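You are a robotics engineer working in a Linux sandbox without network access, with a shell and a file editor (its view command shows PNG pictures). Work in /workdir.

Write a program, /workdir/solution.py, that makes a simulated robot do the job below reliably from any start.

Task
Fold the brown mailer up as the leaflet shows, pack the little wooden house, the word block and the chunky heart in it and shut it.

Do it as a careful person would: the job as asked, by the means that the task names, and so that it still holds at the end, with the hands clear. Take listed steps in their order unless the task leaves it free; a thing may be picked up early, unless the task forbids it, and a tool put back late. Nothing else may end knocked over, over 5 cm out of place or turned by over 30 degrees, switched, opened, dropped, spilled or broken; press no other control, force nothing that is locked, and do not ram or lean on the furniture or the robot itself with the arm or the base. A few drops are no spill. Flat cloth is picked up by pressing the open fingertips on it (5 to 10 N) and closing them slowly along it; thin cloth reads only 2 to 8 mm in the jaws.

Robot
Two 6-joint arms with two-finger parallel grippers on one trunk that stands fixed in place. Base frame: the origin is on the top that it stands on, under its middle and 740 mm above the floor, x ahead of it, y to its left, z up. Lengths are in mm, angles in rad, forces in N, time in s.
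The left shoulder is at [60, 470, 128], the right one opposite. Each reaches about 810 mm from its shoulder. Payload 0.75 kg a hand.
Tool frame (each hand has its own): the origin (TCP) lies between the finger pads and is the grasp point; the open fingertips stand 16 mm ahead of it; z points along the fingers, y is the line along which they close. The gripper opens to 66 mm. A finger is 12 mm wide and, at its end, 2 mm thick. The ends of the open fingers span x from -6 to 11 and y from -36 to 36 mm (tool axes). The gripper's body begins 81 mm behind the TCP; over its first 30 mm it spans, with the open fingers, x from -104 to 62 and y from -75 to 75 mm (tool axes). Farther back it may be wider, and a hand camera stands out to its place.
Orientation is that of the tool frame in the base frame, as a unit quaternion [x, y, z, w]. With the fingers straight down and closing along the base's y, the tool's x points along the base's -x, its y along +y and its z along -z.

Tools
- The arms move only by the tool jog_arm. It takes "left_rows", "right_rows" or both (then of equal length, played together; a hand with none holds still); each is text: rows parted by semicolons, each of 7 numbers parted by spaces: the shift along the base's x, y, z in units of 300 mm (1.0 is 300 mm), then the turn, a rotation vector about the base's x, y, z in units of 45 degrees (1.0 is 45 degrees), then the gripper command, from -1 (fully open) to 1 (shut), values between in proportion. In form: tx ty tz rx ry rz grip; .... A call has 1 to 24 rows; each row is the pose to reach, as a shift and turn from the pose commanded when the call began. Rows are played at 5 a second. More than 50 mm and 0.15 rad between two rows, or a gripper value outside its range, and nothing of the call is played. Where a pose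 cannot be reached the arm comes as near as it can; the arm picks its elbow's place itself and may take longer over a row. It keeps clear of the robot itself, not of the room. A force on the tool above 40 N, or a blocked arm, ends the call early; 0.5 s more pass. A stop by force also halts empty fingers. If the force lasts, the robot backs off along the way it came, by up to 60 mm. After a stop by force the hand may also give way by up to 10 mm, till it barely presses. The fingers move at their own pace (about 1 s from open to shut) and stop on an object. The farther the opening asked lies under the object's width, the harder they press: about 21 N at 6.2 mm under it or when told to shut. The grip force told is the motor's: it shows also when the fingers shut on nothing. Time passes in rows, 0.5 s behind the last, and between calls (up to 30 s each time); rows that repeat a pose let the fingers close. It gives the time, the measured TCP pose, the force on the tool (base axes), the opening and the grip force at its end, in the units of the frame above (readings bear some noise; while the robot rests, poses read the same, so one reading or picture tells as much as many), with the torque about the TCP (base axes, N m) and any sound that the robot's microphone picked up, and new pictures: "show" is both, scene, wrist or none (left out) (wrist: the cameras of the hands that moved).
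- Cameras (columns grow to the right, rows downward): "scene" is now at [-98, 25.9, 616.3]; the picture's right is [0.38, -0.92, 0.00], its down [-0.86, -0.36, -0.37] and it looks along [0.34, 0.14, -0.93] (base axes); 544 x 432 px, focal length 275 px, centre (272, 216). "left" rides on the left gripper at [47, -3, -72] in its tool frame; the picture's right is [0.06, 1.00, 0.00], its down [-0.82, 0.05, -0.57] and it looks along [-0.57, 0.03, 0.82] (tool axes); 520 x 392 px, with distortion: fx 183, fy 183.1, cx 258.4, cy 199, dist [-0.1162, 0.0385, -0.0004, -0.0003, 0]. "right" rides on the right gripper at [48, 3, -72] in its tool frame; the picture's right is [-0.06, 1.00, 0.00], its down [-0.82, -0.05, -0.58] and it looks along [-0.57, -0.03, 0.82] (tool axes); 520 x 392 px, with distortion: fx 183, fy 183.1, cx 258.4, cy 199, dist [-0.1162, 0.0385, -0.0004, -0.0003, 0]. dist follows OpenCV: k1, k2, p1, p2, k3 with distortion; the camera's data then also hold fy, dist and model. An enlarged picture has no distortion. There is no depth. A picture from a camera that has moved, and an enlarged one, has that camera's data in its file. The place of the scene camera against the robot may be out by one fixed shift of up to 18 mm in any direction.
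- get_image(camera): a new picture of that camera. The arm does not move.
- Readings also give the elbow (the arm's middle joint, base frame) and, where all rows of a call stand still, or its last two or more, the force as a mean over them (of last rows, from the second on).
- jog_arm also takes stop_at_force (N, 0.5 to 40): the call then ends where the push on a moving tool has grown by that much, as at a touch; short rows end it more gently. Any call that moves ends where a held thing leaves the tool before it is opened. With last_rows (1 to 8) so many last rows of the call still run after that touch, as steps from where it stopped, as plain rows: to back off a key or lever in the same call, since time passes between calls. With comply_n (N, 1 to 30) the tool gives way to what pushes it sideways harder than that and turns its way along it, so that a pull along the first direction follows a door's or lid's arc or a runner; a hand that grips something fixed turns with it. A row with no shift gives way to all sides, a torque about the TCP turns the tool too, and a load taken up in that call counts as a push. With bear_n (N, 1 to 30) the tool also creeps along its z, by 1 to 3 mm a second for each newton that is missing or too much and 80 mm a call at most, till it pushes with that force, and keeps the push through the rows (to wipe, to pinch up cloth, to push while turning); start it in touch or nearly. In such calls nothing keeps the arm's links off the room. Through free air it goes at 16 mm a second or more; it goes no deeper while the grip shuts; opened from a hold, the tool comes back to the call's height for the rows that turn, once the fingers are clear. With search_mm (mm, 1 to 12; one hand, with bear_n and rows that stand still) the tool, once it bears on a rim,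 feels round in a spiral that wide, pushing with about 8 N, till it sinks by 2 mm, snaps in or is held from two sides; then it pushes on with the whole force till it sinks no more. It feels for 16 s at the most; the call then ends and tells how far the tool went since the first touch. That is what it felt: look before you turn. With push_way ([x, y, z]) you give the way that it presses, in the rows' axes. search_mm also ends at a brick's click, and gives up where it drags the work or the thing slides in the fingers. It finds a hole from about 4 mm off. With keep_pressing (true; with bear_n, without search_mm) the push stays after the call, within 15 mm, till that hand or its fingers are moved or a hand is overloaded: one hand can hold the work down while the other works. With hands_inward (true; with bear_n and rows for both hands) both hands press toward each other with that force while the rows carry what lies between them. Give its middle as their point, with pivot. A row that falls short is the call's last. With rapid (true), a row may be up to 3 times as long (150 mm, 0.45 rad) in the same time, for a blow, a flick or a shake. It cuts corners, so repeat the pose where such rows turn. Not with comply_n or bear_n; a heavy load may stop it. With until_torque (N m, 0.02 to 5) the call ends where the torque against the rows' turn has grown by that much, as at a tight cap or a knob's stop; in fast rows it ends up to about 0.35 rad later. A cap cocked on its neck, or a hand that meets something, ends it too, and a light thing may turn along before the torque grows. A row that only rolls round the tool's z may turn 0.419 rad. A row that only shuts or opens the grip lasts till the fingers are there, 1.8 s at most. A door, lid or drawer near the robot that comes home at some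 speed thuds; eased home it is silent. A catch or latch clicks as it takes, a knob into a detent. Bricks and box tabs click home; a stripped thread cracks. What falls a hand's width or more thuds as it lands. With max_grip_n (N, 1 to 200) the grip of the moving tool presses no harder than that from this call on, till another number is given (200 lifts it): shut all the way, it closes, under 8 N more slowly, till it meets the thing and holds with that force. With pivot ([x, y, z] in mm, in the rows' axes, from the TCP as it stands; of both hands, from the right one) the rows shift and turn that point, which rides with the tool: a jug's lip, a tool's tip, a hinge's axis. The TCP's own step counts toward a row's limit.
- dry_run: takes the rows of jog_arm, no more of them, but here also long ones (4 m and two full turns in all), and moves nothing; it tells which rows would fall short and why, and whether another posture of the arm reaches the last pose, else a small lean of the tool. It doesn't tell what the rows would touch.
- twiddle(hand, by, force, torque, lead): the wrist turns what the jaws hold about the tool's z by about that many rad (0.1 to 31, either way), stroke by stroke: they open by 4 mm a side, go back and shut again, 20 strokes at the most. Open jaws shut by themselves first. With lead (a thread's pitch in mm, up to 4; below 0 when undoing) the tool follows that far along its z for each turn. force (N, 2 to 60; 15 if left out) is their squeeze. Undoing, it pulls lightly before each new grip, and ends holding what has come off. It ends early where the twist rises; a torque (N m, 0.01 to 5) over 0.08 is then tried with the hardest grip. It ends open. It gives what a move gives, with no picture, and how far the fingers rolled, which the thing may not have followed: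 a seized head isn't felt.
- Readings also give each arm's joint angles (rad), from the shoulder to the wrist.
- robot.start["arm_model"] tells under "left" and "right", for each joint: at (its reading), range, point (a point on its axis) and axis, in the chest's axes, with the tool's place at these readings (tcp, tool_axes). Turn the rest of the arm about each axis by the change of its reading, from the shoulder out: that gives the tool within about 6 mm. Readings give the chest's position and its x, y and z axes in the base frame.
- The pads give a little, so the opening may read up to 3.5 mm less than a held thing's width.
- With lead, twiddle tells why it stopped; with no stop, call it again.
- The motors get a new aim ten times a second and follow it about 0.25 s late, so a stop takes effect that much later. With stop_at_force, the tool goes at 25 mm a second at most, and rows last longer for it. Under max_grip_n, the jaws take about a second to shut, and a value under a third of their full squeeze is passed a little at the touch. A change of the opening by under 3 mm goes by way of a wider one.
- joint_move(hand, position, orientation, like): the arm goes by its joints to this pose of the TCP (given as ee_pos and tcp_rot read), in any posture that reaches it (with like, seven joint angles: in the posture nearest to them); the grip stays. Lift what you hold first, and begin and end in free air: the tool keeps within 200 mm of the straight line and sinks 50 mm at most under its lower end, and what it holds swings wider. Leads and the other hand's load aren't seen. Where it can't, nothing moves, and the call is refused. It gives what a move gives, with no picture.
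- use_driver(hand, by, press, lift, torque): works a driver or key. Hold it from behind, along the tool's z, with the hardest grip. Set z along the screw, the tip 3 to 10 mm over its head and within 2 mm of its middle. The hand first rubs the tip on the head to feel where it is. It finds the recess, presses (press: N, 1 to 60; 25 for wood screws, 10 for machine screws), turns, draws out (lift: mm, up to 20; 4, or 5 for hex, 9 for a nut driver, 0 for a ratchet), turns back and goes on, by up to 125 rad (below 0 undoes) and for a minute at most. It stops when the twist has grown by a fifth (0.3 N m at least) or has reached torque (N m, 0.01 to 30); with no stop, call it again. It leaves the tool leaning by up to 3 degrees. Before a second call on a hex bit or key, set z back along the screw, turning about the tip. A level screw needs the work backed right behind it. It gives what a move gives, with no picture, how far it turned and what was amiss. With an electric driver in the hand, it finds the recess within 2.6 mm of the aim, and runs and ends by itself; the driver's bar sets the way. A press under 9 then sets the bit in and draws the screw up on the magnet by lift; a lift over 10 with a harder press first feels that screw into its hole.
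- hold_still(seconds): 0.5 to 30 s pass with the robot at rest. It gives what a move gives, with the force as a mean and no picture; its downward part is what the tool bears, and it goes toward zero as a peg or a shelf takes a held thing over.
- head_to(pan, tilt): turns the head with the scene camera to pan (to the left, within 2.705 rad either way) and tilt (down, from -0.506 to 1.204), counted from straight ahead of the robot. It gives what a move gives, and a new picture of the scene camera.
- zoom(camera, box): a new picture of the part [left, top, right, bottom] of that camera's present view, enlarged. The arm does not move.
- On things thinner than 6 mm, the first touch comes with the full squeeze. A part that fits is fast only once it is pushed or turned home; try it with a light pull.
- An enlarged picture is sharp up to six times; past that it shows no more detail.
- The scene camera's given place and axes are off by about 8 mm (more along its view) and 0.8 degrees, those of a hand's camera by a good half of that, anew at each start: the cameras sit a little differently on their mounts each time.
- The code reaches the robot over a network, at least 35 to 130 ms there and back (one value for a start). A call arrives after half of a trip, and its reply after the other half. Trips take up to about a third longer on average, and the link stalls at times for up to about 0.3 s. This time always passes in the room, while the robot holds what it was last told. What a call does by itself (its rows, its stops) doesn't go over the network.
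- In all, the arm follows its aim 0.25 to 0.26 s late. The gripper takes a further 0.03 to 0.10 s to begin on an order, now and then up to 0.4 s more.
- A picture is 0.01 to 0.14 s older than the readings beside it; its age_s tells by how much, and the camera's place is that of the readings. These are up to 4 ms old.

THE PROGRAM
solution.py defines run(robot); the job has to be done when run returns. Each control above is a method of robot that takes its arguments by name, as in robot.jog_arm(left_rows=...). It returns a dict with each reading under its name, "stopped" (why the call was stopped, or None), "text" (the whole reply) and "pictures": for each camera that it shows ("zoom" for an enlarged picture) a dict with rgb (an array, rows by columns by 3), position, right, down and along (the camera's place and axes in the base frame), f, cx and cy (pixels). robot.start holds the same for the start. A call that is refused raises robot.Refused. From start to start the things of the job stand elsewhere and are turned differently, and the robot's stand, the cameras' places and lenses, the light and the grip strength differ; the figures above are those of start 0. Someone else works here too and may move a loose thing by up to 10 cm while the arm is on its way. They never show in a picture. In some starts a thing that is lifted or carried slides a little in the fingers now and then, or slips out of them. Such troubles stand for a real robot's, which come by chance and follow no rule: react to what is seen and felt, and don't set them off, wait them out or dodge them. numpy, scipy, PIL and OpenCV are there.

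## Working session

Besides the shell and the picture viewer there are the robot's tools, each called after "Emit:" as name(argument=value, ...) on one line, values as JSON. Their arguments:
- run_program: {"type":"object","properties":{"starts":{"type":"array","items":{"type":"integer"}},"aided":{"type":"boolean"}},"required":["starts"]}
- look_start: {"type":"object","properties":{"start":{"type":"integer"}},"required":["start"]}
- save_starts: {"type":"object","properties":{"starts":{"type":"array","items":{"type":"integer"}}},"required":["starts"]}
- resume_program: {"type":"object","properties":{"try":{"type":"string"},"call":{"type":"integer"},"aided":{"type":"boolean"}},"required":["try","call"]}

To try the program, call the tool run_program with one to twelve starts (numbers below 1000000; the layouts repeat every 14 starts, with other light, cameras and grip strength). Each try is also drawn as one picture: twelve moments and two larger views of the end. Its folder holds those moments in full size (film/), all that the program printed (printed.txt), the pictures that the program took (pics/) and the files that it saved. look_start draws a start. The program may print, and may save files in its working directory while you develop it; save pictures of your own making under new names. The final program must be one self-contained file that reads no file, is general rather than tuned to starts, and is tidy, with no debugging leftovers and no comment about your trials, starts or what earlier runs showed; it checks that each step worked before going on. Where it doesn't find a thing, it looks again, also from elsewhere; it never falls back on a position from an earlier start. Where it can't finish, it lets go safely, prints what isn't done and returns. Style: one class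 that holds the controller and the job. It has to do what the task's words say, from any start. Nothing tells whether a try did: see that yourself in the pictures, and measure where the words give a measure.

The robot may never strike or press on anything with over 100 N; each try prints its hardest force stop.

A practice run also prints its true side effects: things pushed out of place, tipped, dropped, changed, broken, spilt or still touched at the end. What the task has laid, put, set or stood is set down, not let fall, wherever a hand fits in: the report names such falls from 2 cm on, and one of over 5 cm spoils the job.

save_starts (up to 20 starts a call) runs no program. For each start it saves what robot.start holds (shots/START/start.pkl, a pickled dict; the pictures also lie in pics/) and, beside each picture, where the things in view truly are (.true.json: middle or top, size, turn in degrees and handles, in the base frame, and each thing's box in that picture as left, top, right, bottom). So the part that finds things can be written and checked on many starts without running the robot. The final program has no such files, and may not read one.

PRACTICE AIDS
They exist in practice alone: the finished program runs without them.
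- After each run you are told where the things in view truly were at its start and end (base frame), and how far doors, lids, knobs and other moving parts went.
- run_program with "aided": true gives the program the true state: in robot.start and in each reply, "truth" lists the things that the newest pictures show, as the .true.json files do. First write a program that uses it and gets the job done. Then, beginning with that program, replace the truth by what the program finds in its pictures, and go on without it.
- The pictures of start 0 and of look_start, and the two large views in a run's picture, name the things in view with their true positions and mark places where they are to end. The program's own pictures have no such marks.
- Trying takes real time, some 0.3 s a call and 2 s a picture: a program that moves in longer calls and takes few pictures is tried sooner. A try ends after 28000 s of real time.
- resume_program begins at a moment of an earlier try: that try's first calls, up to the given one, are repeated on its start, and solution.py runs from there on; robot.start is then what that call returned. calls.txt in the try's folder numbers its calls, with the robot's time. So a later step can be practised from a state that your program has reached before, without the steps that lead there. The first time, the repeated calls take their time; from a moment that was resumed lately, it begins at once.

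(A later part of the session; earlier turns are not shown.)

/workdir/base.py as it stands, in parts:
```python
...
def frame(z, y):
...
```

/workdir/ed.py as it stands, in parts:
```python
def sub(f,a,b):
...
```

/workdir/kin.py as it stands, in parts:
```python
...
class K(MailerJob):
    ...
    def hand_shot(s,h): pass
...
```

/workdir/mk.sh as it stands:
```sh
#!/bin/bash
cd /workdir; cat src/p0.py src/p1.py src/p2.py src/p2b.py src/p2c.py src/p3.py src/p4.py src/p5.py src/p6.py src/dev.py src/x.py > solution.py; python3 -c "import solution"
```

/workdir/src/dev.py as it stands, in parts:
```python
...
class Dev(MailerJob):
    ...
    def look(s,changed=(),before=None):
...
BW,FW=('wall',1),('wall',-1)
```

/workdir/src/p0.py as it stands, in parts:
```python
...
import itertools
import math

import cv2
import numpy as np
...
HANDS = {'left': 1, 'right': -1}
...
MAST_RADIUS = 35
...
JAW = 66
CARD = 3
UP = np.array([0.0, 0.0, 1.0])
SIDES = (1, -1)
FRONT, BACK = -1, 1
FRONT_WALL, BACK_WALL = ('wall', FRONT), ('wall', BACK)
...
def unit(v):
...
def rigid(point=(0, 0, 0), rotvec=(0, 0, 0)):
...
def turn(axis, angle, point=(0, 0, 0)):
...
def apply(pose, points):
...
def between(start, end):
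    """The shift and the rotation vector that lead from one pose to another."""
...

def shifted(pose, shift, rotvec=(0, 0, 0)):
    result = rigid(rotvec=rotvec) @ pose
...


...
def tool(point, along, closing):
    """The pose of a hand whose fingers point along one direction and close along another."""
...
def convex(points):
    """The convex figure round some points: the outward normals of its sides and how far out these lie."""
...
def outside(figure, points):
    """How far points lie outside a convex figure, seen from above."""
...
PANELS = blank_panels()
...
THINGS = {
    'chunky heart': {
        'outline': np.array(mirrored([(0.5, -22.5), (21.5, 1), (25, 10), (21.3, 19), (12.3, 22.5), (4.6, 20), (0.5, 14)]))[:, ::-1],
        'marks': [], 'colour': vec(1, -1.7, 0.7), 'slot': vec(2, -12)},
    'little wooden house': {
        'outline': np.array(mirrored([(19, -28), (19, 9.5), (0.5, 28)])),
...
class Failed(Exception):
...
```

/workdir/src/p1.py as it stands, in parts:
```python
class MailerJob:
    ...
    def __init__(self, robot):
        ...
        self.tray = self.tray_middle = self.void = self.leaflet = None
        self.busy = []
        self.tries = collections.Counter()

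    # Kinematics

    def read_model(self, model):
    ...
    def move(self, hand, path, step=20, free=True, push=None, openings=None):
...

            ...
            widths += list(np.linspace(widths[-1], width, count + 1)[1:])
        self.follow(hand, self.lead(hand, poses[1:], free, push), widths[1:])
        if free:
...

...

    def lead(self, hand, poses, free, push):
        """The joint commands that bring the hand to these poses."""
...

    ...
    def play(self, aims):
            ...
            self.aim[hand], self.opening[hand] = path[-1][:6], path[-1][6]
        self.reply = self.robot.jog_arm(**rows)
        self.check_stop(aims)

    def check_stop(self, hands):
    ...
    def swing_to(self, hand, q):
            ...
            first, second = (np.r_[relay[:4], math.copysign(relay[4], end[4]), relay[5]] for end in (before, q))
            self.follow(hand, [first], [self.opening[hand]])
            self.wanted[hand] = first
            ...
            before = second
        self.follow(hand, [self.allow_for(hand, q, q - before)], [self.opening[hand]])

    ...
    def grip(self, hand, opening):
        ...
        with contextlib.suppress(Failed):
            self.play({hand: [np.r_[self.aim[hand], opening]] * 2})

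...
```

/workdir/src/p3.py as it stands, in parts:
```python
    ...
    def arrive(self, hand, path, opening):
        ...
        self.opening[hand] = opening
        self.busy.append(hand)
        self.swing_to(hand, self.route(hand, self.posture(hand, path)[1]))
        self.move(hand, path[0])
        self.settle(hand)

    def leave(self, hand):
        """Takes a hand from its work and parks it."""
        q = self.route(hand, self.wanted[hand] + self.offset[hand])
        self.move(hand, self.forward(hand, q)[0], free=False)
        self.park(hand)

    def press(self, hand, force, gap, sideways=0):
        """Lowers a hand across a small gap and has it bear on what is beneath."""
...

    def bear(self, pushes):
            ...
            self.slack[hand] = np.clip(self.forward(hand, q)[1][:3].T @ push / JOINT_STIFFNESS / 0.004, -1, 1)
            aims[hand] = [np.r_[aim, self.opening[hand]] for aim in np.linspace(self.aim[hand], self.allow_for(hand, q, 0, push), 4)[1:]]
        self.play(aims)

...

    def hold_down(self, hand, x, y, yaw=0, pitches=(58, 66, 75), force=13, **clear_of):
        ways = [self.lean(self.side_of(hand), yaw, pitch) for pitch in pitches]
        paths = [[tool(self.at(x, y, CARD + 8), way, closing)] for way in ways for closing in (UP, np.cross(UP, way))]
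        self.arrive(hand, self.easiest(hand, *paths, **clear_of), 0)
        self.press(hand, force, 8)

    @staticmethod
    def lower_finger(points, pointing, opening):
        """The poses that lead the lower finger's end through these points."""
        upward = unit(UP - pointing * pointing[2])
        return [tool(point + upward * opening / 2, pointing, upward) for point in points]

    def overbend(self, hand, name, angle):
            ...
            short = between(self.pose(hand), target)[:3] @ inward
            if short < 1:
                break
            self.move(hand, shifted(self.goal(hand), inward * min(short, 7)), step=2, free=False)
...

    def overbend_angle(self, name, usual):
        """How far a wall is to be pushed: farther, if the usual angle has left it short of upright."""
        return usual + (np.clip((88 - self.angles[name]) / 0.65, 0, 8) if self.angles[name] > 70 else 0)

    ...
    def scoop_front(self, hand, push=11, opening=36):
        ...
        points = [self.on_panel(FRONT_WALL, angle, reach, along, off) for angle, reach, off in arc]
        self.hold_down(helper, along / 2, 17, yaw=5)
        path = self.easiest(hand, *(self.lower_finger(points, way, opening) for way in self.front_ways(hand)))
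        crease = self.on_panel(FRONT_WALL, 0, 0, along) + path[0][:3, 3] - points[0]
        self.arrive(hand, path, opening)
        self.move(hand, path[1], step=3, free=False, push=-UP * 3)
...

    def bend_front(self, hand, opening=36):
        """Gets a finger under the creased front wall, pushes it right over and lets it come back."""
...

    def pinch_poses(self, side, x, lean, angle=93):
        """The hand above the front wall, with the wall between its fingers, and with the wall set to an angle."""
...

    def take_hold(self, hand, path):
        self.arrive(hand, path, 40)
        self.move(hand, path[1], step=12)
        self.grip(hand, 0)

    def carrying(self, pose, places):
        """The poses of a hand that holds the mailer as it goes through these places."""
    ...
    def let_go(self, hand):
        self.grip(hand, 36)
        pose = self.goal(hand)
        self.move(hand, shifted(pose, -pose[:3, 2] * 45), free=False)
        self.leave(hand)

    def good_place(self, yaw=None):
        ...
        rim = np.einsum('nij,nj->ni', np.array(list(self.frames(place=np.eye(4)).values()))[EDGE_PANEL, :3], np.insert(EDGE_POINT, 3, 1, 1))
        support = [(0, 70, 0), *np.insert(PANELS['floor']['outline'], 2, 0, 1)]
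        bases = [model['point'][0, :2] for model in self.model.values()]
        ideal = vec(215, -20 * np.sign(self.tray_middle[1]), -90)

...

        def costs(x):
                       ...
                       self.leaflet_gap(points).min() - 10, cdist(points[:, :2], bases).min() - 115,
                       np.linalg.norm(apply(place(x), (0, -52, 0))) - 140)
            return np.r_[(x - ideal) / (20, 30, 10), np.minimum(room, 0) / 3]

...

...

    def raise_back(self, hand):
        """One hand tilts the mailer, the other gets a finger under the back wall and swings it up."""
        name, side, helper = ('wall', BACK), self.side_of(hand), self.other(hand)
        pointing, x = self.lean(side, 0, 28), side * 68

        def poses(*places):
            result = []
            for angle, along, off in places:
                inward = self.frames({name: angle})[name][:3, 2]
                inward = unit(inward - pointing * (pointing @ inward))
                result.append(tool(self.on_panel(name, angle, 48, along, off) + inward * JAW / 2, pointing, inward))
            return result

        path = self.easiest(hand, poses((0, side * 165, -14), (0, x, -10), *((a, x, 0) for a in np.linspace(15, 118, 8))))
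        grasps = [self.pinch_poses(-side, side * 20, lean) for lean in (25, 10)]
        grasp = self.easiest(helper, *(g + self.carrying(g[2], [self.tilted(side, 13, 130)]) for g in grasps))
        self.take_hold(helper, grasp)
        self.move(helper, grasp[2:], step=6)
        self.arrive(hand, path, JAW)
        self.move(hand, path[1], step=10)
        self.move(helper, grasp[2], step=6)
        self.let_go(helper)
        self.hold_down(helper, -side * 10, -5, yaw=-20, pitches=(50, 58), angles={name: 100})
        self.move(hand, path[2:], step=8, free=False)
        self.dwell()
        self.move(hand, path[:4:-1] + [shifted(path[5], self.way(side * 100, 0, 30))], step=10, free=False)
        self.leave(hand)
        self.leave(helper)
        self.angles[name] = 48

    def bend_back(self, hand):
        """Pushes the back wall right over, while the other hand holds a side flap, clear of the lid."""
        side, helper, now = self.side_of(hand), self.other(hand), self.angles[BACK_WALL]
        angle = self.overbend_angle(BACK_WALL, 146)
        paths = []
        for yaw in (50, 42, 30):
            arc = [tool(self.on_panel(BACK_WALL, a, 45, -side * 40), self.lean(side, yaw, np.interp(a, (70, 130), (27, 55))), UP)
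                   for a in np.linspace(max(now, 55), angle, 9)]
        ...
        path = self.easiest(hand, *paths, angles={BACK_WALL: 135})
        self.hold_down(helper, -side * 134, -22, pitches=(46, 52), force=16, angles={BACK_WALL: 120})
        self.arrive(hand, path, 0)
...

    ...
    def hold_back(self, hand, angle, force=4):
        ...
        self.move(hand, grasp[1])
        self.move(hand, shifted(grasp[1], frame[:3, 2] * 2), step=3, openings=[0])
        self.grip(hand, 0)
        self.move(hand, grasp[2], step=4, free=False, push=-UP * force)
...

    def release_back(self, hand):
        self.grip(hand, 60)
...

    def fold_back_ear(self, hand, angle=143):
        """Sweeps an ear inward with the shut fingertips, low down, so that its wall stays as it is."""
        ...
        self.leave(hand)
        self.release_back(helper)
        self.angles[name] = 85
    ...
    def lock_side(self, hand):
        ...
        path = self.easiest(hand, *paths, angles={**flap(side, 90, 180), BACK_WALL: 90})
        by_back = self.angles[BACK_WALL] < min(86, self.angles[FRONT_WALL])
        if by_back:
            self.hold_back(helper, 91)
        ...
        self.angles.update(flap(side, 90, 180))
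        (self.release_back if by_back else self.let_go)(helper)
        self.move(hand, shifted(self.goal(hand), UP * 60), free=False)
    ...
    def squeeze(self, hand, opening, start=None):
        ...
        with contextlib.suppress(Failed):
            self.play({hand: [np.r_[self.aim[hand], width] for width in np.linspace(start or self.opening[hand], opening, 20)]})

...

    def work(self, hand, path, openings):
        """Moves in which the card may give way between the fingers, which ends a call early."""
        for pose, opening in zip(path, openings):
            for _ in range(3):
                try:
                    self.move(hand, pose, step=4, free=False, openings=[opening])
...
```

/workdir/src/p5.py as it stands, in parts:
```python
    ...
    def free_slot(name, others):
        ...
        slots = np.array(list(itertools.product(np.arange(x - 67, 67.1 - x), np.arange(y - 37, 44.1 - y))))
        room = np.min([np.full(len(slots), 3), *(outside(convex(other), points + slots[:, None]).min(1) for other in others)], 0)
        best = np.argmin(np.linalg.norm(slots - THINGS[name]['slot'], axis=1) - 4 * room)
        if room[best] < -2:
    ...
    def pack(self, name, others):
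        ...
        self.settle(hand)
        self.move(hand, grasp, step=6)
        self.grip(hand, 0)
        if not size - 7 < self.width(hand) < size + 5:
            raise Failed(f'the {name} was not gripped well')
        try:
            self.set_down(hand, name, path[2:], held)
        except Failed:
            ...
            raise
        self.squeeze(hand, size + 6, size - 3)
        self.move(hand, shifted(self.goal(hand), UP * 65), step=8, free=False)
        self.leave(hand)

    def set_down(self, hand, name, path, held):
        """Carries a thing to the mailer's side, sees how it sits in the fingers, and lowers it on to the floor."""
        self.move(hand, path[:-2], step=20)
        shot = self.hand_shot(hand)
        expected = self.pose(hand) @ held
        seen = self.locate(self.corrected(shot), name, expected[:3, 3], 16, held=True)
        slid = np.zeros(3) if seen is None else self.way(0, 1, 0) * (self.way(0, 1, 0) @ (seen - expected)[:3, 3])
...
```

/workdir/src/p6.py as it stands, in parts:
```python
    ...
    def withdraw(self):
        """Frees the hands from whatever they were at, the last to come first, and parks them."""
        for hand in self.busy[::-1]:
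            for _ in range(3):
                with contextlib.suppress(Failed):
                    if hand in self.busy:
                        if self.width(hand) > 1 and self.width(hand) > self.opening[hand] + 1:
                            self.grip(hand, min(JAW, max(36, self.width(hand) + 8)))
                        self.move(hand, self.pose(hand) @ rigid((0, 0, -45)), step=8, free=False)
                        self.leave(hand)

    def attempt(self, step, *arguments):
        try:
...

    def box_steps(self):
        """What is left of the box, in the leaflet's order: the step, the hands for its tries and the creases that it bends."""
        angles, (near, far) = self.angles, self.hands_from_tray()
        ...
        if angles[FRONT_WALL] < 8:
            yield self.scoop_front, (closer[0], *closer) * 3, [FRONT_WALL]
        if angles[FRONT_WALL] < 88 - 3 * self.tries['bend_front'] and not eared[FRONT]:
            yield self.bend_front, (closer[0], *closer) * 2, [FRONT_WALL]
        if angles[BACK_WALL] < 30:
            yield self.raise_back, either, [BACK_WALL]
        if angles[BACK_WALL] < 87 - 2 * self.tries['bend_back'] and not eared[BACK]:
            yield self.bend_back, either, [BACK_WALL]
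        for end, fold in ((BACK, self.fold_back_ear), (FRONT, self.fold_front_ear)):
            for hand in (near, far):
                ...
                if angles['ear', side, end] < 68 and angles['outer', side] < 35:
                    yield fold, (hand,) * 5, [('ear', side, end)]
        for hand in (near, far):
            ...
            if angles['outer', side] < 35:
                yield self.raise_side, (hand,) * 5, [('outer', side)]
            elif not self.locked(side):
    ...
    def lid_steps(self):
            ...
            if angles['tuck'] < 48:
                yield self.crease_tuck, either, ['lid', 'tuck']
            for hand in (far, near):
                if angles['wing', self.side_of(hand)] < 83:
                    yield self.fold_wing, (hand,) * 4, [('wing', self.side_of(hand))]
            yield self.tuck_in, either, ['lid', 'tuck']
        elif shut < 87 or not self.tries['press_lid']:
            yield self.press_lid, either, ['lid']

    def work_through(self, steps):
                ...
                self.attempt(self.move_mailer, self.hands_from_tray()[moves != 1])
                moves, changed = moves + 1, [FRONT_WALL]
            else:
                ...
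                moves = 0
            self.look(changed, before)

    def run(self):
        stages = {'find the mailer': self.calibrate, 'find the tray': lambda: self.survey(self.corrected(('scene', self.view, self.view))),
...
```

View /workdir/v/a.png

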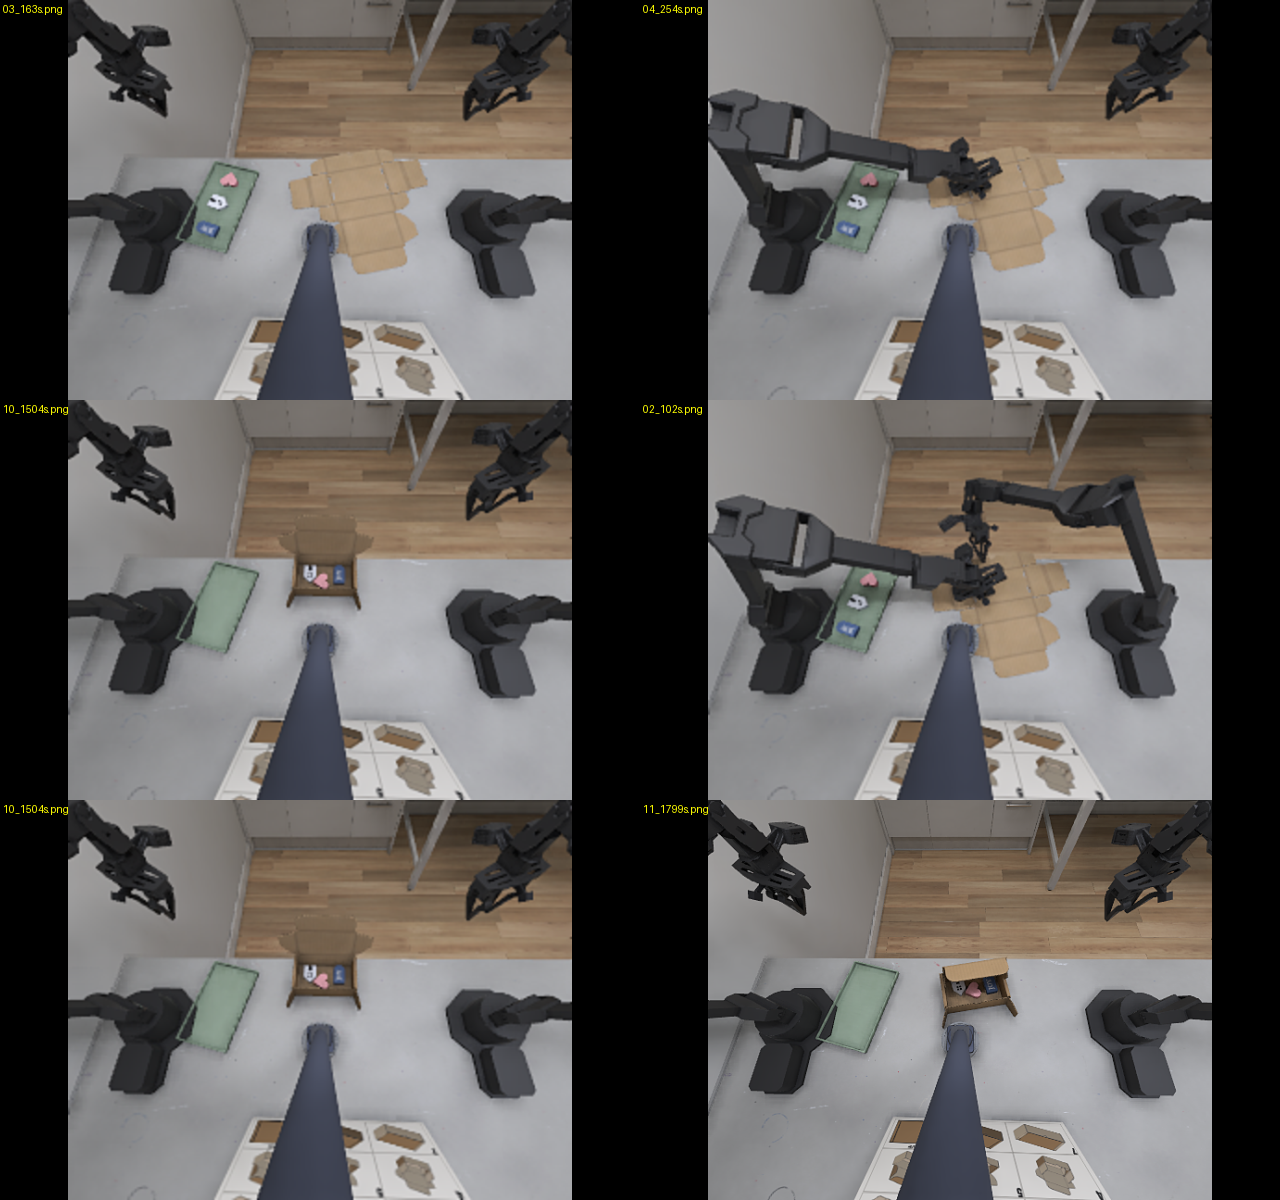

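```bash
cd /workdir
cp -r src src_bak_058
grep -n -A9 "^--- 2\(6[5-9]\|7[0-8]\) " runs/058_start7/replies.txt | grep "^[0-9]*.---\|left_ft\|right_ft\|left_ee" | cut -c1-70 | paste - - - - | cut -c1-230
cat > t3.py <<'E'
from kin import *
for lay,pl in ((2,(215,-20)),(2,(195,-55)),(2,(222,-82))):
  j=K(lay); j.place=rigid((*pl,0),UP*-np.pi/2); j.angles[FRONT_WALL]=90
  for s in SIDES: j.angles['ear',s,FRONT]=-10
  for hand in ('left','right'):
    side=j.side_of(hand); print(pl,hand)
    for y in (0,15):
      for yaw in (-20,-45,-65,-90):
        r=[]
        for pitch in (52,60,68):
          way=j.lean(side,yaw,pitch)
          for c in (UP,np.cross(UP,way)):
            o=[]
            for h in (0,np.pi):
              p=[tool(j.at(side*10,y,z),way,c)@turn(UP,h) for z in (11,0)]
              if j.posture(hand,p)[0]<1: o.append(round(j.clearance(hand,p,{BACK_WALL:102})))
            r.append(max(o) if o else None)
        print('  ',y,yaw,r)
E
python3 t3.py
```

```text
5316:--- 265 jog_arm {'left_rows': '-0.05271 -0.07885 -0.09337 0.03982	5318-left_ee_pos: [190.8, 129.1, 142.2]	5320-left_ft_force: [-0.1, 0.3, 2.6]	5339:--- 266 jog_arm {'left_rows': '0.00629 -0.00126 -0.06489 -0.00363
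5341-left_ee_pos: [193.2, 125.3, 25.0]	5343-left_ft_force: [0.1, -1.6, 1.4]	5362:--- 267 jog_arm {'left_rows': '0.00218 0.00285 -0.01225 0.00004 -	5364-left_ee_pos: [195.4, 124.5, 18.9]
5366-left_ft_force: [-3.2, 8.0, 24.4]	5385:--- 268 jog_arm {'left_rows': '0.00152 0.01087 -0.01024 0.01825 -	5387-left_ee_pos: [196.3, 124.7, 18.6]	5389-left_ft_force: [1.2, -9.5, 28.6]
5408:--- 269 jog_arm {'right_rows': '0.02630 0.07863 -0.02006 0.09704 	5410-left_ee_pos: [196.6, 125.2, 18.4]	5412-left_ft_force: [0.9, -7.4, 29.5]	5431:--- 270 jog_arm {'right_rows': '-0.00283 0.00393 -0.06667 -0.0055
5433-left_ee_pos: [196.6, 125.4, 18.3]	5435-left_ft_force: [0.1, -6.9, 29.6]	5454:--- 271 jog_arm {'right_rows': '0.00146 0.00595 -0.00222 0.00047 	5456-left_ee_pos: [196.6, 125.5, 18.3]
5458-left_ft_force: [0.0, -5.2, 28.5]	5477:--- 272 jog_arm {'right_rows': '0.00747 0.00365 0.00790 0.00358 -	5479-left_ee_pos: [196.6, 125.6, 18.2]	5481-left_ft_force: [0.3, -6.0, 29.7]
5500:--- 273 jog_arm {'right_rows': '0.00388 -0.00413 0.00762 0.00388 	5502-left_ee_pos: [196.6, 125.7, 18.2]	5504-left_ft_force: [-0.3, -4.5, 29.7]	5523:--- 274 jog_arm {'right_rows': '0.00501 0.06409 -0.00360 -0.00324
5525-left_ee_pos: [196.6, 126.2, 18.2]	5527-left_ft_force: [0.5, -4.7, 30.0]	5546:--- 275 jog_arm {'right_rows': '-0.02527 -0.00207 0.05337 0.01965	5548-left_ee_pos: [196.6, 126.6, 18.1]
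5550-left_ft_force: [-1.0, -4.0, 28.8]	5569:--- 276 jog_arm {'right_rows': '-0.01127 0.00700 0.00031 -0.04219	5571-left_ee_pos: [196.5, 126.7, 18.1]	5573-left_ft_force: [-0.9, -3.5, 29.6]
5592:--- 277 jog_arm {'right_rows': '-0.00233 -0.00026 -0.00720 -0.002	5594-left_ee_pos: [196.4, 126.7, 18.1]	5596-left_ft_force: [-0.1, -3.6, 28.5]	5615:--- 278 hold_still {'seconds': 8}
5617-left_ee_pos: [196.4, 127.1, 18.1]	5619-left_ft_force: [-1.0, -2.0, 28.9]		
(215, -20) left
   0 -20 [None, None, -1, -10, -3, -10]
   0 -45 [-1, -4, -4, -1, -7, -5]
   0 -65 [-5, -8, -4, -1, -7, 6]
   0 -90 [0, 4, 2, 0, -4, 7]
   15 -20 [None, None, -9, -10, -9, -10]
   15 -45 [-4, -5, -9, -8, -7, -5]
   15 -65 [-6, -8, -5, 1, -9, -5]
   15 -90 [-7, -9, -2, 3, -3, -3]
(215, -20) right
   0 -20 [None, None, -1, -10, -3, -10]
   0 -45 [-1, -4, -4, -1, -7, -5]
   0 -65 [-5, -8, -4, -1, -7, 6]
   0 -90 [None, None, 2, 0, -4, 7]
   15 -20 [None, None, -9, -10, -9, -10]
   15 -45 [-4, -5, -9, -8, -7, -5]
   15 -65 [-6, -8, -5, 1, -9, -1]
   15 -90 [None, -9, -2, 3, -3, -3]
(195, -55) left
   0 -20 [-2, -9, -1, -6, -3, -10]
   0 -45 [-1, -4, -4, -1, -7, -5]
   0 -65 [-5, -8, -4, -10, -7, 6]
   0 -90 [None, None, 2, -7, -4, 7]
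   15 -20 [-5, -8, -9, -10, -9, -10]
   15 -45 [-4, -5, -9, -8, -7, -5]
   15 -65 [-6, -8, -5, 1, -9, -5]
   15 -90 [-7, -9, -2, 3, -3, -3]
(195, -55) right
   0 -20 [None, None, -1, -10, -3, -10]
   0 -45 [-1, -4, -4, -1, -7, -5]
   0 -65 [-5, -8, -4, -1, -7, 6]
   0 -90 [0, None, None, 0, -4, 7]
   15 -20 [None, None, -9, -10, -9, -10]
   15 -45 [-4, -5, -9, -8, -7, -5]
   15 -65 [-6, -8, -5, 1, -9, -1]
   15 -90 [None, -9, -2, 3, -3, -3]
(222, -82) left
   0 -20 [-2, -9, -1, -10, -3, -10]
   0 -45 [-1, -4, -4, -1, -7, -5]
   0 -65 [-5, -8, -4, -1, -7, 6]
   0 -90 [0, 4, 2, 0, -4, 7]
   15 -20 [-5, -9, -9, -10, -9, -10]
   15 -45 [-4, -5, -9, -8, -7, -5]
   15 -65 [-6, -8, -5, 1, -9, -5]
   15 -90 [-7, -9, -2, 3, -3, -3]
(222, -82) right
   0 -20 [None, None, -1, -6, -3, -10]
   0 -45 [-1, -4, -4, -1, -7, -5]
   0 -65 [-5, -8, -4, -1, -7, 6]
   0 -90 [None, 4, 2, 0, -4, 7]
   15 -20 [None, None, -9, -10, -9, -10]
   15 -45 [-4, -5, -9, -8, -7, -5]
   15 -65 [-6, -8, -5, 1, -9, -1]
   15 -90 [-7, -9, -2, 3, -3, -3]
```

```bash
cd /workdir; cat > t3.py <<'E'
from kin import *
for lay,pl in ((2,(215,-20)),(2,(195,-55))):
  j=K(lay); j.place=rigid((*pl,0),UP*-np.pi/2); j.angles[FRONT_WALL]=90
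  for s in SIDES: j.angles['ear',s,FRONT]=-10
  for hand in ('left',):
    side=j.side_of(hand); print(pl,hand)
    for x,y in ((0,-15),(0,0),(-30,-10),(40,-10),(70,-10)):
      for yaw in (0,-10,-20,-65,-90):
        r=[]
        for pitch in (45,52,60,68):
          way=j.lean(side,yaw,pitch)
          for c in (UP,np.cross(UP,way)):
            o=[]
            for h in (0,np.pi):
              p=[tool(j.at(side*x,y,z),way,c)@turn(UP,h) for z in (11,0)]
              if j.posture(hand,p)[0]<1: o.append(round(min(j.clearance(hand,p,{BACK_WALL:a}) for a in (80,98))))
            r.append(max(o) if o else None)
        if max(v or 0 for v in r)>7: print('  ',x,y,yaw,r)
E
python3 t3.py
```

```text
(215, -20) left
   0 -15 -90 [None, None, 9, 10, 8, 10, 11, 9]
   -30 -10 -90 [None, None, 5, 10, 7, 7, 7, 7]
   40 -10 -10 [8, -7, None, None, 4, -7, 2, -3]
   40 -10 -90 [None, None, 5, 10, 7, 5, 7, 7]
   70 -10 0 [12, 10, 5, -2, 0, -7, -2, -8]
   70 -10 -10 [14, 9, None, None, 6, -2, 2, -1]
   70 -10 -20 [1, -3, None, None, 8, 3, 10, -8]
   70 -10 -65 [-3, -2, 0, -2, 0, 3, 8, 6]
   70 -10 -90 [None, None, 5, 10, 7, 7, 7, 7]
(195, -55) left
   0 -15 -90 [None, None, None, None, 8, 10, 11, 9]
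   -30 -10 -90 [9, 6, 5, 10, 7, 7, 7, 7]
   70 -10 0 [12, 10, 5, -2, 0, -7, -2, -8]
   70 -10 -10 [14, 9, None, None, 6, -2, 2, -1]
   70 -10 -20 [None, None, None, None, 8, 3, 10, -8]
   70 -10 -65 [-3, -2, 0, -2, 0, 3, 8, 6]
```

```bash
cd /workdir; cat ed.py; cat > e_.py <<'E'
from ed import sub,cut
# ---- motion layer
sub('p0.py',"import math\n","import math\nimport re\n")
sub('p0.py',"""        self.busy = []
""","""        self.busy = []
        self.trail = {h: [] for h in HANDS}
        self.pinch = {}
        self.highest = collections.Counter()
""")
sub('p0.py',"""def shifted(pose,""",'''def distance(start, end):
    """How far apart two poses of a hand are, with the turn counted at its body."""
    return np.linalg.norm(between(start, end) * np.repeat([1, 100], 3))


def shifted(pose,''')
s=open('src/p1.py').read()
a=s.index("        self.follow(hand, self.lead(hand, poses[1:], free, push), widths[1:])"); b=s.index("    def lead(")
s=s[:a]+'''            trail = self.trail[hand]
            passed = next((i for i, (pose, _) in enumerate(trail) if distance(pose, target) < 5), len(trail))
            trail[passed:] = [(target, width)]
        self.follow({hand: np.column_stack([self.lead(hand, poses[1:], free, push), widths[1:]])})
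        if free:
            self.bias[hand] += 0.6 * (self.wanted[hand] - self.joints(hand))

    def command(self, hand, aim=None, opening=None):
        """A joint command and an opening, by default the present ones."""
        return np.r_[self.aim[hand] if aim is None else aim, self.opening[hand] if opening is None else opening]

    def rows_needed(self, hand, start, end):
        change = (end - start)[:6]
        largest = np.abs(change).max()
        rates = np.array([self.forward(hand, q[:6])[1] @ change for q in np.linspace(start, end, 2 + int(largest / 0.3))])
        speed, spin = np.linalg.norm(rates.reshape(-1, 2, 3), axis=2).max(0)
        return 1 + int(max(speed / 42, spin / 0.135, largest / 0.14))

    def follow(self, commands, restarts=6):
        """Plays lists of commands together, in rows that are short enough.

        Card that gives way between the fingers ends a call early. The hands then go on from where they are.
        """
        rows = [{hand: self.command(hand) for hand in commands}]
        for ends in zip(*commands.values()):
            starts, ends = rows[-1], dict(zip(commands, ends))
            count = max(self.rows_needed(hand, starts[hand], ends[hand]) for hand in commands)
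            rows += [{hand: starts[hand] + (ends[hand] - starts[hand]) * (i + 1) / count for hand in commands} for i in range(count)]
        for first in range(1, len(rows), 24):
            self.play({hand: [row[hand] for row in rows[first:first + 24]] for hand in commands})
            early = re.search(r'row (\\d+).*left the tool', self.reply['stopped'] or '')
            if early and restarts:
                held = {hand: self.command(hand) for hand in self.busy}
                rest = [{**held, **row} for row in rows[first + int(early[1]) - 1:]]
                self.aim = {hand: self.joints(hand) for hand in HANDS}
                return self.follow({hand: [row[hand] for row in rest] for hand in rest[0]}, restarts - 1)
            self.check_stop(commands)

'''+s[b:]
open('src/p1.py','w').write(s)
sub('p1.py',"""        self.reply = self.robot.jog_arm(**rows)
        self.check_stop(aims)
""","""        self.reply = self.robot.jog_arm(**rows)
""")
sub('p1.py',"self.follow(hand, [first], [self.opening[hand]])","self.follow({hand: [self.command(hand, first)]})")
sub('p1.py',"self.follow(hand, [self.allow_for(hand, q, q - before)], [self.opening[hand]])","self.follow({hand: [self.command(hand, self.allow_for(hand, q, q - before))]})")
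sub('p1.py',"self.play({hand: [np.r_[self.aim[hand], opening]] * 2})","self.follow({hand: [self.command(hand, opening=opening)] * 2})")
sub('p3.py',"""            aims[hand] = [np.r_[aim, self.opening[hand]] for aim in np.linspace(self.aim[hand], self.allow_for(hand, q, 0, push), 4)[1:]]
        self.play(aims)""","""            aims[hand] = np.linspace(self.command(hand), self.command(hand, self.allow_for(hand, q, 0, push)), 4)[1:]
        self.follow(aims)""")
sub('p3.py',"self.play({hand: [np.r_[self.aim[hand], width] for width in np.linspace(start or self.opening[hand], opening, 20)]})",
 "self.follow({hand: [self.command(hand, opening=width) for width in np.linspace(start or self.opening[hand], opening, 20)]})")
s=open('src/p3.py').read()
a=s.index("    def work(self")
s=s[:a]+'''    def work(self, hand, path, openings):
        """Moves the hand and its fingers slowly, with a pause at each pose."""
        for pose, opening in zip(path, openings):
            self.move(hand, pose, step=4, free=False, openings=[opening])
'''
open('src/p3.py','w').write(s)
# ---- arrive / retrace / let go
sub('p3.py',"""        self.busy.append(hand)
        self.swing_to(hand, self.route(hand, self.posture(hand, path)[1]))
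        self.move(hand, path[0])
        self.settle(hand)
""","""        self.busy.append(hand)
        try:
            self.swing_to(hand, self.route(hand, self.posture(hand, path)[1]))
            self.move(hand, path[0])
            self.settle(hand)
        finally:
            self.trail[hand] = []
        self.trail[hand].append((path[0], opening))
""")
sub('p3.py',"""    def press(self, hand""",'''    def retrace(self, hand):
        """Takes a hand back the way that it came, and parks it."""
        trail, self.trail[hand] = self.trail[hand], []
        if trail:
            reached = np.argmin([distance(pose, self.goal(hand)) for pose, _ in trail])
            poses, openings = zip(*trail[max(reached - 1, 0)::-1])
            self.move(hand, list(poses), step=12, free=False, openings=openings)
        self.leave(hand)

    def press(self, hand''')
sub('p3.py',"""        self.move(hand, path[1], step=12)
        self.grip(hand, 0)
""","""        self.move(hand, path[1], step=12)
        self.pinch[hand] = (36, 45)
        self.grip(hand, 0)
""")
sub('p3.py',"""        self.grip(hand, 36)
        pose = self.goal(hand)
        self.move(hand, shifted(pose, -pose[:3, 2] * 45), free=False)
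        self.leave(hand)
""",'''        """Opens a pinch as wide, and draws the hand back as far, as was noted when it closed."""
        opening, length = self.pinch.pop(hand)
        self.grip(hand, opening)
        self.trail[hand] = [(self.goal(hand) @ rigid((0, 0, -length)), opening)]
        self.retrace(hand)
''')
sub('p3.py',"""        self.move(hand, shifted(grasp[1], frame[:3, 2] * 2), step=3, openings=[0])
""","""        self.pinch[hand] = (60, 75)
        self.move(hand, shifted(grasp[1], frame[:3, 2] * 2), step=3, openings=[0])
""")
s=open('src/p3.py').read()
a=s.index("    def release_back("); b=s.index("    def fold_back_ear")
s=s[:a]+s[b:]
s=s.replace("self.release_back(helper)","self.let_go(helper)").replace("(self.release_back if by_back else self.let_go)(helper)","self.let_go(helper)")
s=s.replace("""        by_back = self.angles[BACK_WALL] < min(86, self.angles[FRONT_WALL])
        if by_back:""","""        if self.angles[BACK_WALL] < min(86, self.angles[FRONT_WALL]):""")
open('src/p3.py','w').write(s)
s=open('src/p6.py').read()
a=s.index("        for hand in self.busy[::-1]:"); b=s.index("    def attempt(")
s=s[:a]+'''        for hand in self.busy[::-1]:
            for tried in range(4):
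                if hand in self.busy:
                    if tried:
                        self.trail[hand] = [(self.goal(hand) @ rigid((0, 0, -30)), self.opening[hand])]
                    with contextlib.suppress(Failed):
                        (self.let_go if hand in self.pinch else self.retrace)(hand)

'''+s[b:]
open('src/p6.py','w').write(s)
# ---- holders
sub('p3.py',"""    def hold_down(self, hand, x, y, yaw=0, pitches=(58, 66, 75), force=13, **clear_of):
        ways = [self.lean(self.side_of(hand), yaw, pitch) for pitch in pitches]
        paths = [[tool(self.at(x, y, CARD + 8), way, closing)] for way in ways for closing in (UP, np.cross(UP, way))]
""",'''    def hold_down(self, hand, x, y, yaws=(5,), pitches=(58, 66, 75), force=13, **clear_of):
        """Presses the card on the table with the shut fingertips."""
        ways = [self.lean(self.side_of(hand), yaw, pitch) for yaw in yaws for pitch in pitches]
        paths = [[tool(self.at(x, y, z), way, closing) for z in (CARD + 8, 0)] for way in ways for closing in (UP, np.cross(UP, way))]
''')
sub('p3.py',"""    def lower_finger(points, pointing, opening):
        \"\"\"The poses that lead the lower finger's end through these points.\"\"\"
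        upward = unit(UP - pointing * pointing[2])
        return [tool(point + upward * opening / 2, pointing, upward) for point in points]
""","""    def lower_finger(points, pointing, openings):
        \"\"\"The poses that lead the lower finger's end through these points.\"\"\"
        upward = unit(UP - pointing * pointing[2])
        return [tool(point + upward * opening / 2, pointing, upward)
                for point, opening in zip(points, np.broadcast_to(openings, len(points)))]
""")
sub('p3.py',"            if short < 1:\n","            if short < 1 or np.linalg.norm(self.force(hand)) > 28:\n")
sub('p3.py',"return usual + (np.clip((88 - self.angles[name]) / 0.65, 0, 8) if self.angles[name] > 70 else 0)","return usual + (3 if 70 < self.highest[name] < 85 else 0)")
sub('p3.py',"self.hold_down(helper, along / 2, 17, yaw=5)\n        path = self.easiest(hand, *(self.lower_finger(points, way, opening) for way in self.front_ways(hand)))\n",
 "path = self.easiest(hand, *(self.lower_finger(points, way, opening) for way in self.front_ways(hand)))\n        self.hold_down(helper, along / 2, -12, yaws=(5, 20), beside=path)\n")
s=open('src/p3.py').read()
a=s.index("    def bend_front("); b=s.index("    def pinch_poses(")
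s=s[:a]+'''    def bend_front(self, hand):
        """Gets a finger under the creased front wall, pushes it right over and lets it come back."""
        side, helper, angle = self.side_of(hand), self.other(hand), self.overbend_angle(FRONT_WALL, 147)
        now = self.angles[FRONT_WALL] if self.angles[FRONT_WALL] > 60 else 10
        places = [(now, 66, 7), (now, 50, 5), *((a, 46, 0) for a in np.linspace(max(now, 40), angle, 8)),
                  *((a, 44, 0) for a in (130, 110, 90, 78)), (78, 50, 20)]
        points = [np.maximum(self.on_panel(FRONT_WALL, a, reach, side * 25, off), (-np.inf, -np.inf, 2.5)) for a, reach, off in places]
        openings = [36] * 4 + [20] * 11
        path = self.easiest(hand, *(self.lower_finger(points, way, openings) for way in self.front_ways(hand)))
        self.hold_down(helper, 0, 26, yaws=(5, 20), beside=path)
        self.arrive(hand, path, openings[0])
        self.move(hand, path[1:10], step=7, free=False, openings=openings[1:10])
        self.overbend(hand, FRONT_WALL, angle)
        self.move(hand, path[10:], step=12, free=False)
        self.leave(hand)
        self.leave(helper)
        self.angles[FRONT_WALL] = 88

'''+s[b:]
a=s.index("    def raise_back("); b=s.index("    def bend_back(")
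s=s[:a]+'''    def raise_back(self, hand):
        """Gets a finger under the back wall and swings it up. While it lies flat, the other hand tilts the mailer for that."""
        side, helper, now = self.side_of(hand), self.other(hand), self.angles[BACK_WALL]
        pointing, flat = self.lean(side, 0, 28), now < 25
        entry = [(0, 165, -14), (0, 74, -10)] if flat else [(now, 165, 10), (now, 74, 6)]
        path = []
        for angle, along, off in entry + [(a, 74, 0) for a in np.linspace(15 if flat else now, 110, 8)]:
            inward = self.frames({BACK_WALL: angle})[BACK_WALL][:3, 2]
            inward = unit(inward - pointing * (pointing @ inward))
            path.append(tool(self.on_panel(BACK_WALL, angle, 48, side * along, off) + inward * JAW / 2, pointing, inward))
        path = self.easiest(hand, path)
        if flat:
            grasps = [self.pinch_poses(-side, side * 20, lean) for lean in (25, 10)]
            grasp = self.easiest(helper, *(g + self.carrying(g[2], [self.tilted(side, 13, 130)]) for g in grasps))
            self.take_hold(helper, grasp)
            self.move(helper, grasp[2:], step=6)
        self.arrive(hand, path, JAW)
        self.move(hand, path[1], step=10)
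        if flat:
            self.move(helper, grasp[2], step=6)
            self.let_go(helper)
        self.hold_down(helper, 0, -12, yaws=(-90, -65), pitches=(60, 68), force=17, angles={BACK_WALL: 98}, beside=path)
        self.move(hand, path[2:], step=8, free=False)
        self.dwell()
        self.move(hand, path[:4:-1] + [shifted(path[5], self.way(side * 100, 0, 30))], step=10, free=False)
        self.leave(hand)
        self.angles[BACK_WALL] = 54
        self.leave(helper)

'''+s[b:]
open('src/p3.py','w').write(s)
sub('p3.py',"self.overbend_angle(BACK_WALL, 146)","self.overbend_angle(BACK_WALL, 142)")
sub('p3.py',"self.on_panel(BACK_WALL, a, 45, -side * 40)","self.on_panel(BACK_WALL, a, 45, -side * 52)")
sub('p3.py',"pitches=(46, 52), force=16, angles={BACK_WALL: 120})","yaws=(0, -15), pitches=(46, 52, 58), force=20, angles={BACK_WALL: 120})")
# ---- good place
sub('p3.py',"""        support = [(0, 70, 0), *np.insert(PANELS['floor']['outline'], 2, 0, 1)]
""","""        support = [(0, 70, 0), *np.insert(PANELS['floor']['outline'], 2, 0, 1) * (1 if yaw is None else 0.5)]
""")
sub('p3.py',"""                       np.linalg.norm(apply(place(x), (0, -52, 0))) - 140)""","""                       np.linalg.norm(apply(place(x), (0, -52, 0))) - 140,
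                       np.linalg.norm(points[rim[:, 2] > 8, :2], axis=1).min(initial=200) - MAST_RADIUS - 25)""")
# ---- packing
sub('p5.py',"""        room = np.min([np.full(len(slots), 3), *(outside(convex(other), points + slots[:, None]).min(1) for other in others)], 0)
""","""        weights = np.where(np.arange(len(points)) < len(fingers), 0.35, 1)
        rooms = [(outside(convex(other), points + slots[:, None]) * weights).min(1) for other in others]
        room = np.min([np.full(len(slots), 3), *rooms], 0)
""")
sub('p5.py',"""        self.move(hand, grasp, step=6)
        self.grip(hand, 0)
        if not size - 7 < self.width(hand) < size + 5:
            raise Failed(f'the {name} was not gripped well')
        try:
""","""        self.move(hand, grasp, step=6)
        self.pinch[hand] = (size + 10, 65)
        self.grip(hand, 0)
        self.check_grip(hand, name)
        try:
""")
sub('p5.py',"""        self.squeeze(hand, size + 6, size - 3)
""","""        self.squeeze(hand, size + 6, size - 3)
        del self.pinch[hand]
        self.trail[hand] = []
""")
sub('p5.py',"""    def set_down(self""",'''    def check_grip(self, hand, name):
        if not -7 < self.width(hand) - 2 * THINGS[name]['outline'][:, 0].max() < 5:
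            raise Failed(f'the {name} does not sit between the fingers')

    def set_down(self''')
sub('p5.py',"""        shot = self.hand_shot(hand)
        expected""","""        shot = self.hand_shot(hand)
        self.check_grip(hand, name)
        expected""")
sub('p5.py',"""        self.settle(hand)
        self.move(hand, shifted(down, UP * 10)""","""        self.settle(hand)
        self.check_grip(hand, name)
        self.move(hand, shifted(down, UP * 10)""")
# ---- steps
s=open('src/p6.py').read()
s=s.replace("""            yield self.scoop_front, (closer[0], *closer) * 3, [FRONT_WALL]
        if angles[FRONT_WALL] < 88 - 3 * self.tries['bend_front'] and not eared[FRONT]:
            yield self.bend_front, (closer[0], *closer) * 2, [FRONT_WALL]
        if angles[BACK_WALL] < 30:
            yield self.raise_back, either, [BACK_WALL]
        if angles[BACK_WALL] < 87 - 2 * self.tries['bend_back'] and not eared[BACK]:
            yield self.bend_back, either, [BACK_WALL]
""","""            yield self.scoop_front, (closer[0], *closer) * 4, {FRONT_WALL: 28}
        if self.leans_out(FRONT_WALL, 'bend_front') and not eared[FRONT]:
            yield self.bend_front, (closer[0], *closer) * 2, {FRONT_WALL: 112}
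        if angles[BACK_WALL] < 47:
            yield self.raise_back, either, {BACK_WALL: 112}
        if self.leans_out(BACK_WALL, 'bend_back') and not eared[BACK]:
            yield self.bend_back, either, {BACK_WALL: 112}
""")
s=s.replace("(hand,) * 5, [('ear', side, end)]","(hand,) * 5, {}").replace("[('outer', side)]","{('outer', side): 90}")
s=s.replace("either, ['lid', 'tuck']","either, {'lid': 100, 'tuck': 125}").replace("either, ['lid']","either, {'lid': 100}").replace("[('wing', self.side_of(hand))]","{('wing', self.side_of(hand)): 115}")
s=s.replace("moves, changed = moves + 1, [FRONT_WALL]","moves, changed = moves + 1, {FRONT_WALL: 112}")
s=s.replace("""            self.look(changed, before)
""","""            self.look(changed, before)
            self.highest |= self.angles
""")
s=s.replace("""    def box_steps(self):""",'''    def leans_out(self, wall, step):
        """Whether a wall has yet to be pushed over. Once it has stood upright, a pinch sets it so again."""
        return self.angles[wall] < 70 or self.highest[wall] < 87 - 3 * self.tries[step]

    def box_steps(self):''')
s=s.replace("the step, the hands for its tries and the creases that it bends.","the step, the hands for its tries, and how far it may bend creases.")
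open('src/p6.py','w').write(s)
E
python3 e_.py && ./mk.sh && python3 -c "import solution"; grep -n "stopped" runs/058_start7/replies.txt | head -3 | cut -c1-200
```

```text
def sub(f,a,b):
    f='/workdir/src/'+f; s=open(f).read(); assert s.count(a)==1,(f,a,s.count(a)); open(f,'w').write(s.replace(a,b))

def cut(f,a,b,new):
    s=open('/workdir/src/'+f).read(); i=s.index(a); k=s.index(b,i) if b else len(s); open('/workdir/src/'+f,'w').write(s[:i]+new+s[k:])
2471:stopped in row 3 (right hand): the force on the tool passed its limit at 41 N (the readings are from after the stop) (hand on the other arm); the commanded pose is now the measured one
3610:stopped in row 4 (left hand): the force on the tool passed its limit at 40 N (the readings are from after the stop) (hand on the other arm); the commanded pose is now the measured one
10147:stopped in row 3 (left hand): the held thing left the tool; the commanded pose is now the measured oneTraceback (most recent call last):
  File "/workdir/e_.py", line 4, in <module>
    sub('p0.py',"""        self.busy = []
    ~~~^^^^^^^^^^^^^^^^^^^^^^^^^^^^^^^^^^
    ""","""        self.busy = []
    ^^^^^^^^^^^^^^^^^^^^^^^^^^^^^
    ...<2 lines>...
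            self.highest = collections.Counter()
            ^^^^^^^^^^^^^^^^^^^^^^^^^^^^^^^^^^^^
    """)
    ^^^^
  File "/workdir/ed.py", line 2, in sub
    f='/workdir/src/'+f; s=open(f).read(); assert s.count(a)==1,(f,a,s.count(a)); open(f,'w').write(s.replace(a,b))
                                                  ^^^^^^^^^^^^^
AssertionError: ('/workdir/src/p0.py', '        self.busy = []\n', 0)
```

```bash
cd /workdir; grep -n "self.busy = \[\]" src/*; cp src_bak_058/* src/; sed -i "s/sub('p0.py',\"\"\"        self.busy = \[\]/sub('p1.py',\"\"\"        self.busy = []/" e_.py; python3 e_.py && ./mk.sh && python3 -c "import solution"; grep -n "trail = self.trail" -B8 -A6 src/p1.py
```

```text
src/p1.py:19:        self.busy = []
108-        """
109-        path = path if isinstance(path, list) else [path]
110-        poses, widths = [self.goal(hand)], [self.opening[hand]]
111-        for target, width in zip(path, widths * len(path) if openings is None else openings):
112-            start, change = poses[-1], between(poses[-1], target)
113-            count = max(1, math.ceil(max(np.linalg.norm(change[:3]) / step, np.linalg.norm(change[3:]) / 0.1)))
114-            poses += [shifted(start, change[:3] * i / count, change[3:] * i / count) for i in range(1, count + 1)]
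115-            widths += list(np.linspace(widths[-1], width, count + 1)[1:])
116:            trail = self.trail[hand]
117-            passed = next((i for i, (pose, _) in enumerate(trail) if distance(pose, target) < 5), len(trail))
118-            trail[passed:] = [(target, width)]
119-        self.follow({hand: np.column_stack([self.lead(hand, poses[1:], free, push), widths[1:]])})
120-        if free:
121-            self.bias[hand] += 0.6 * (self.wanted[hand] - self.joints(hand))
122-
```

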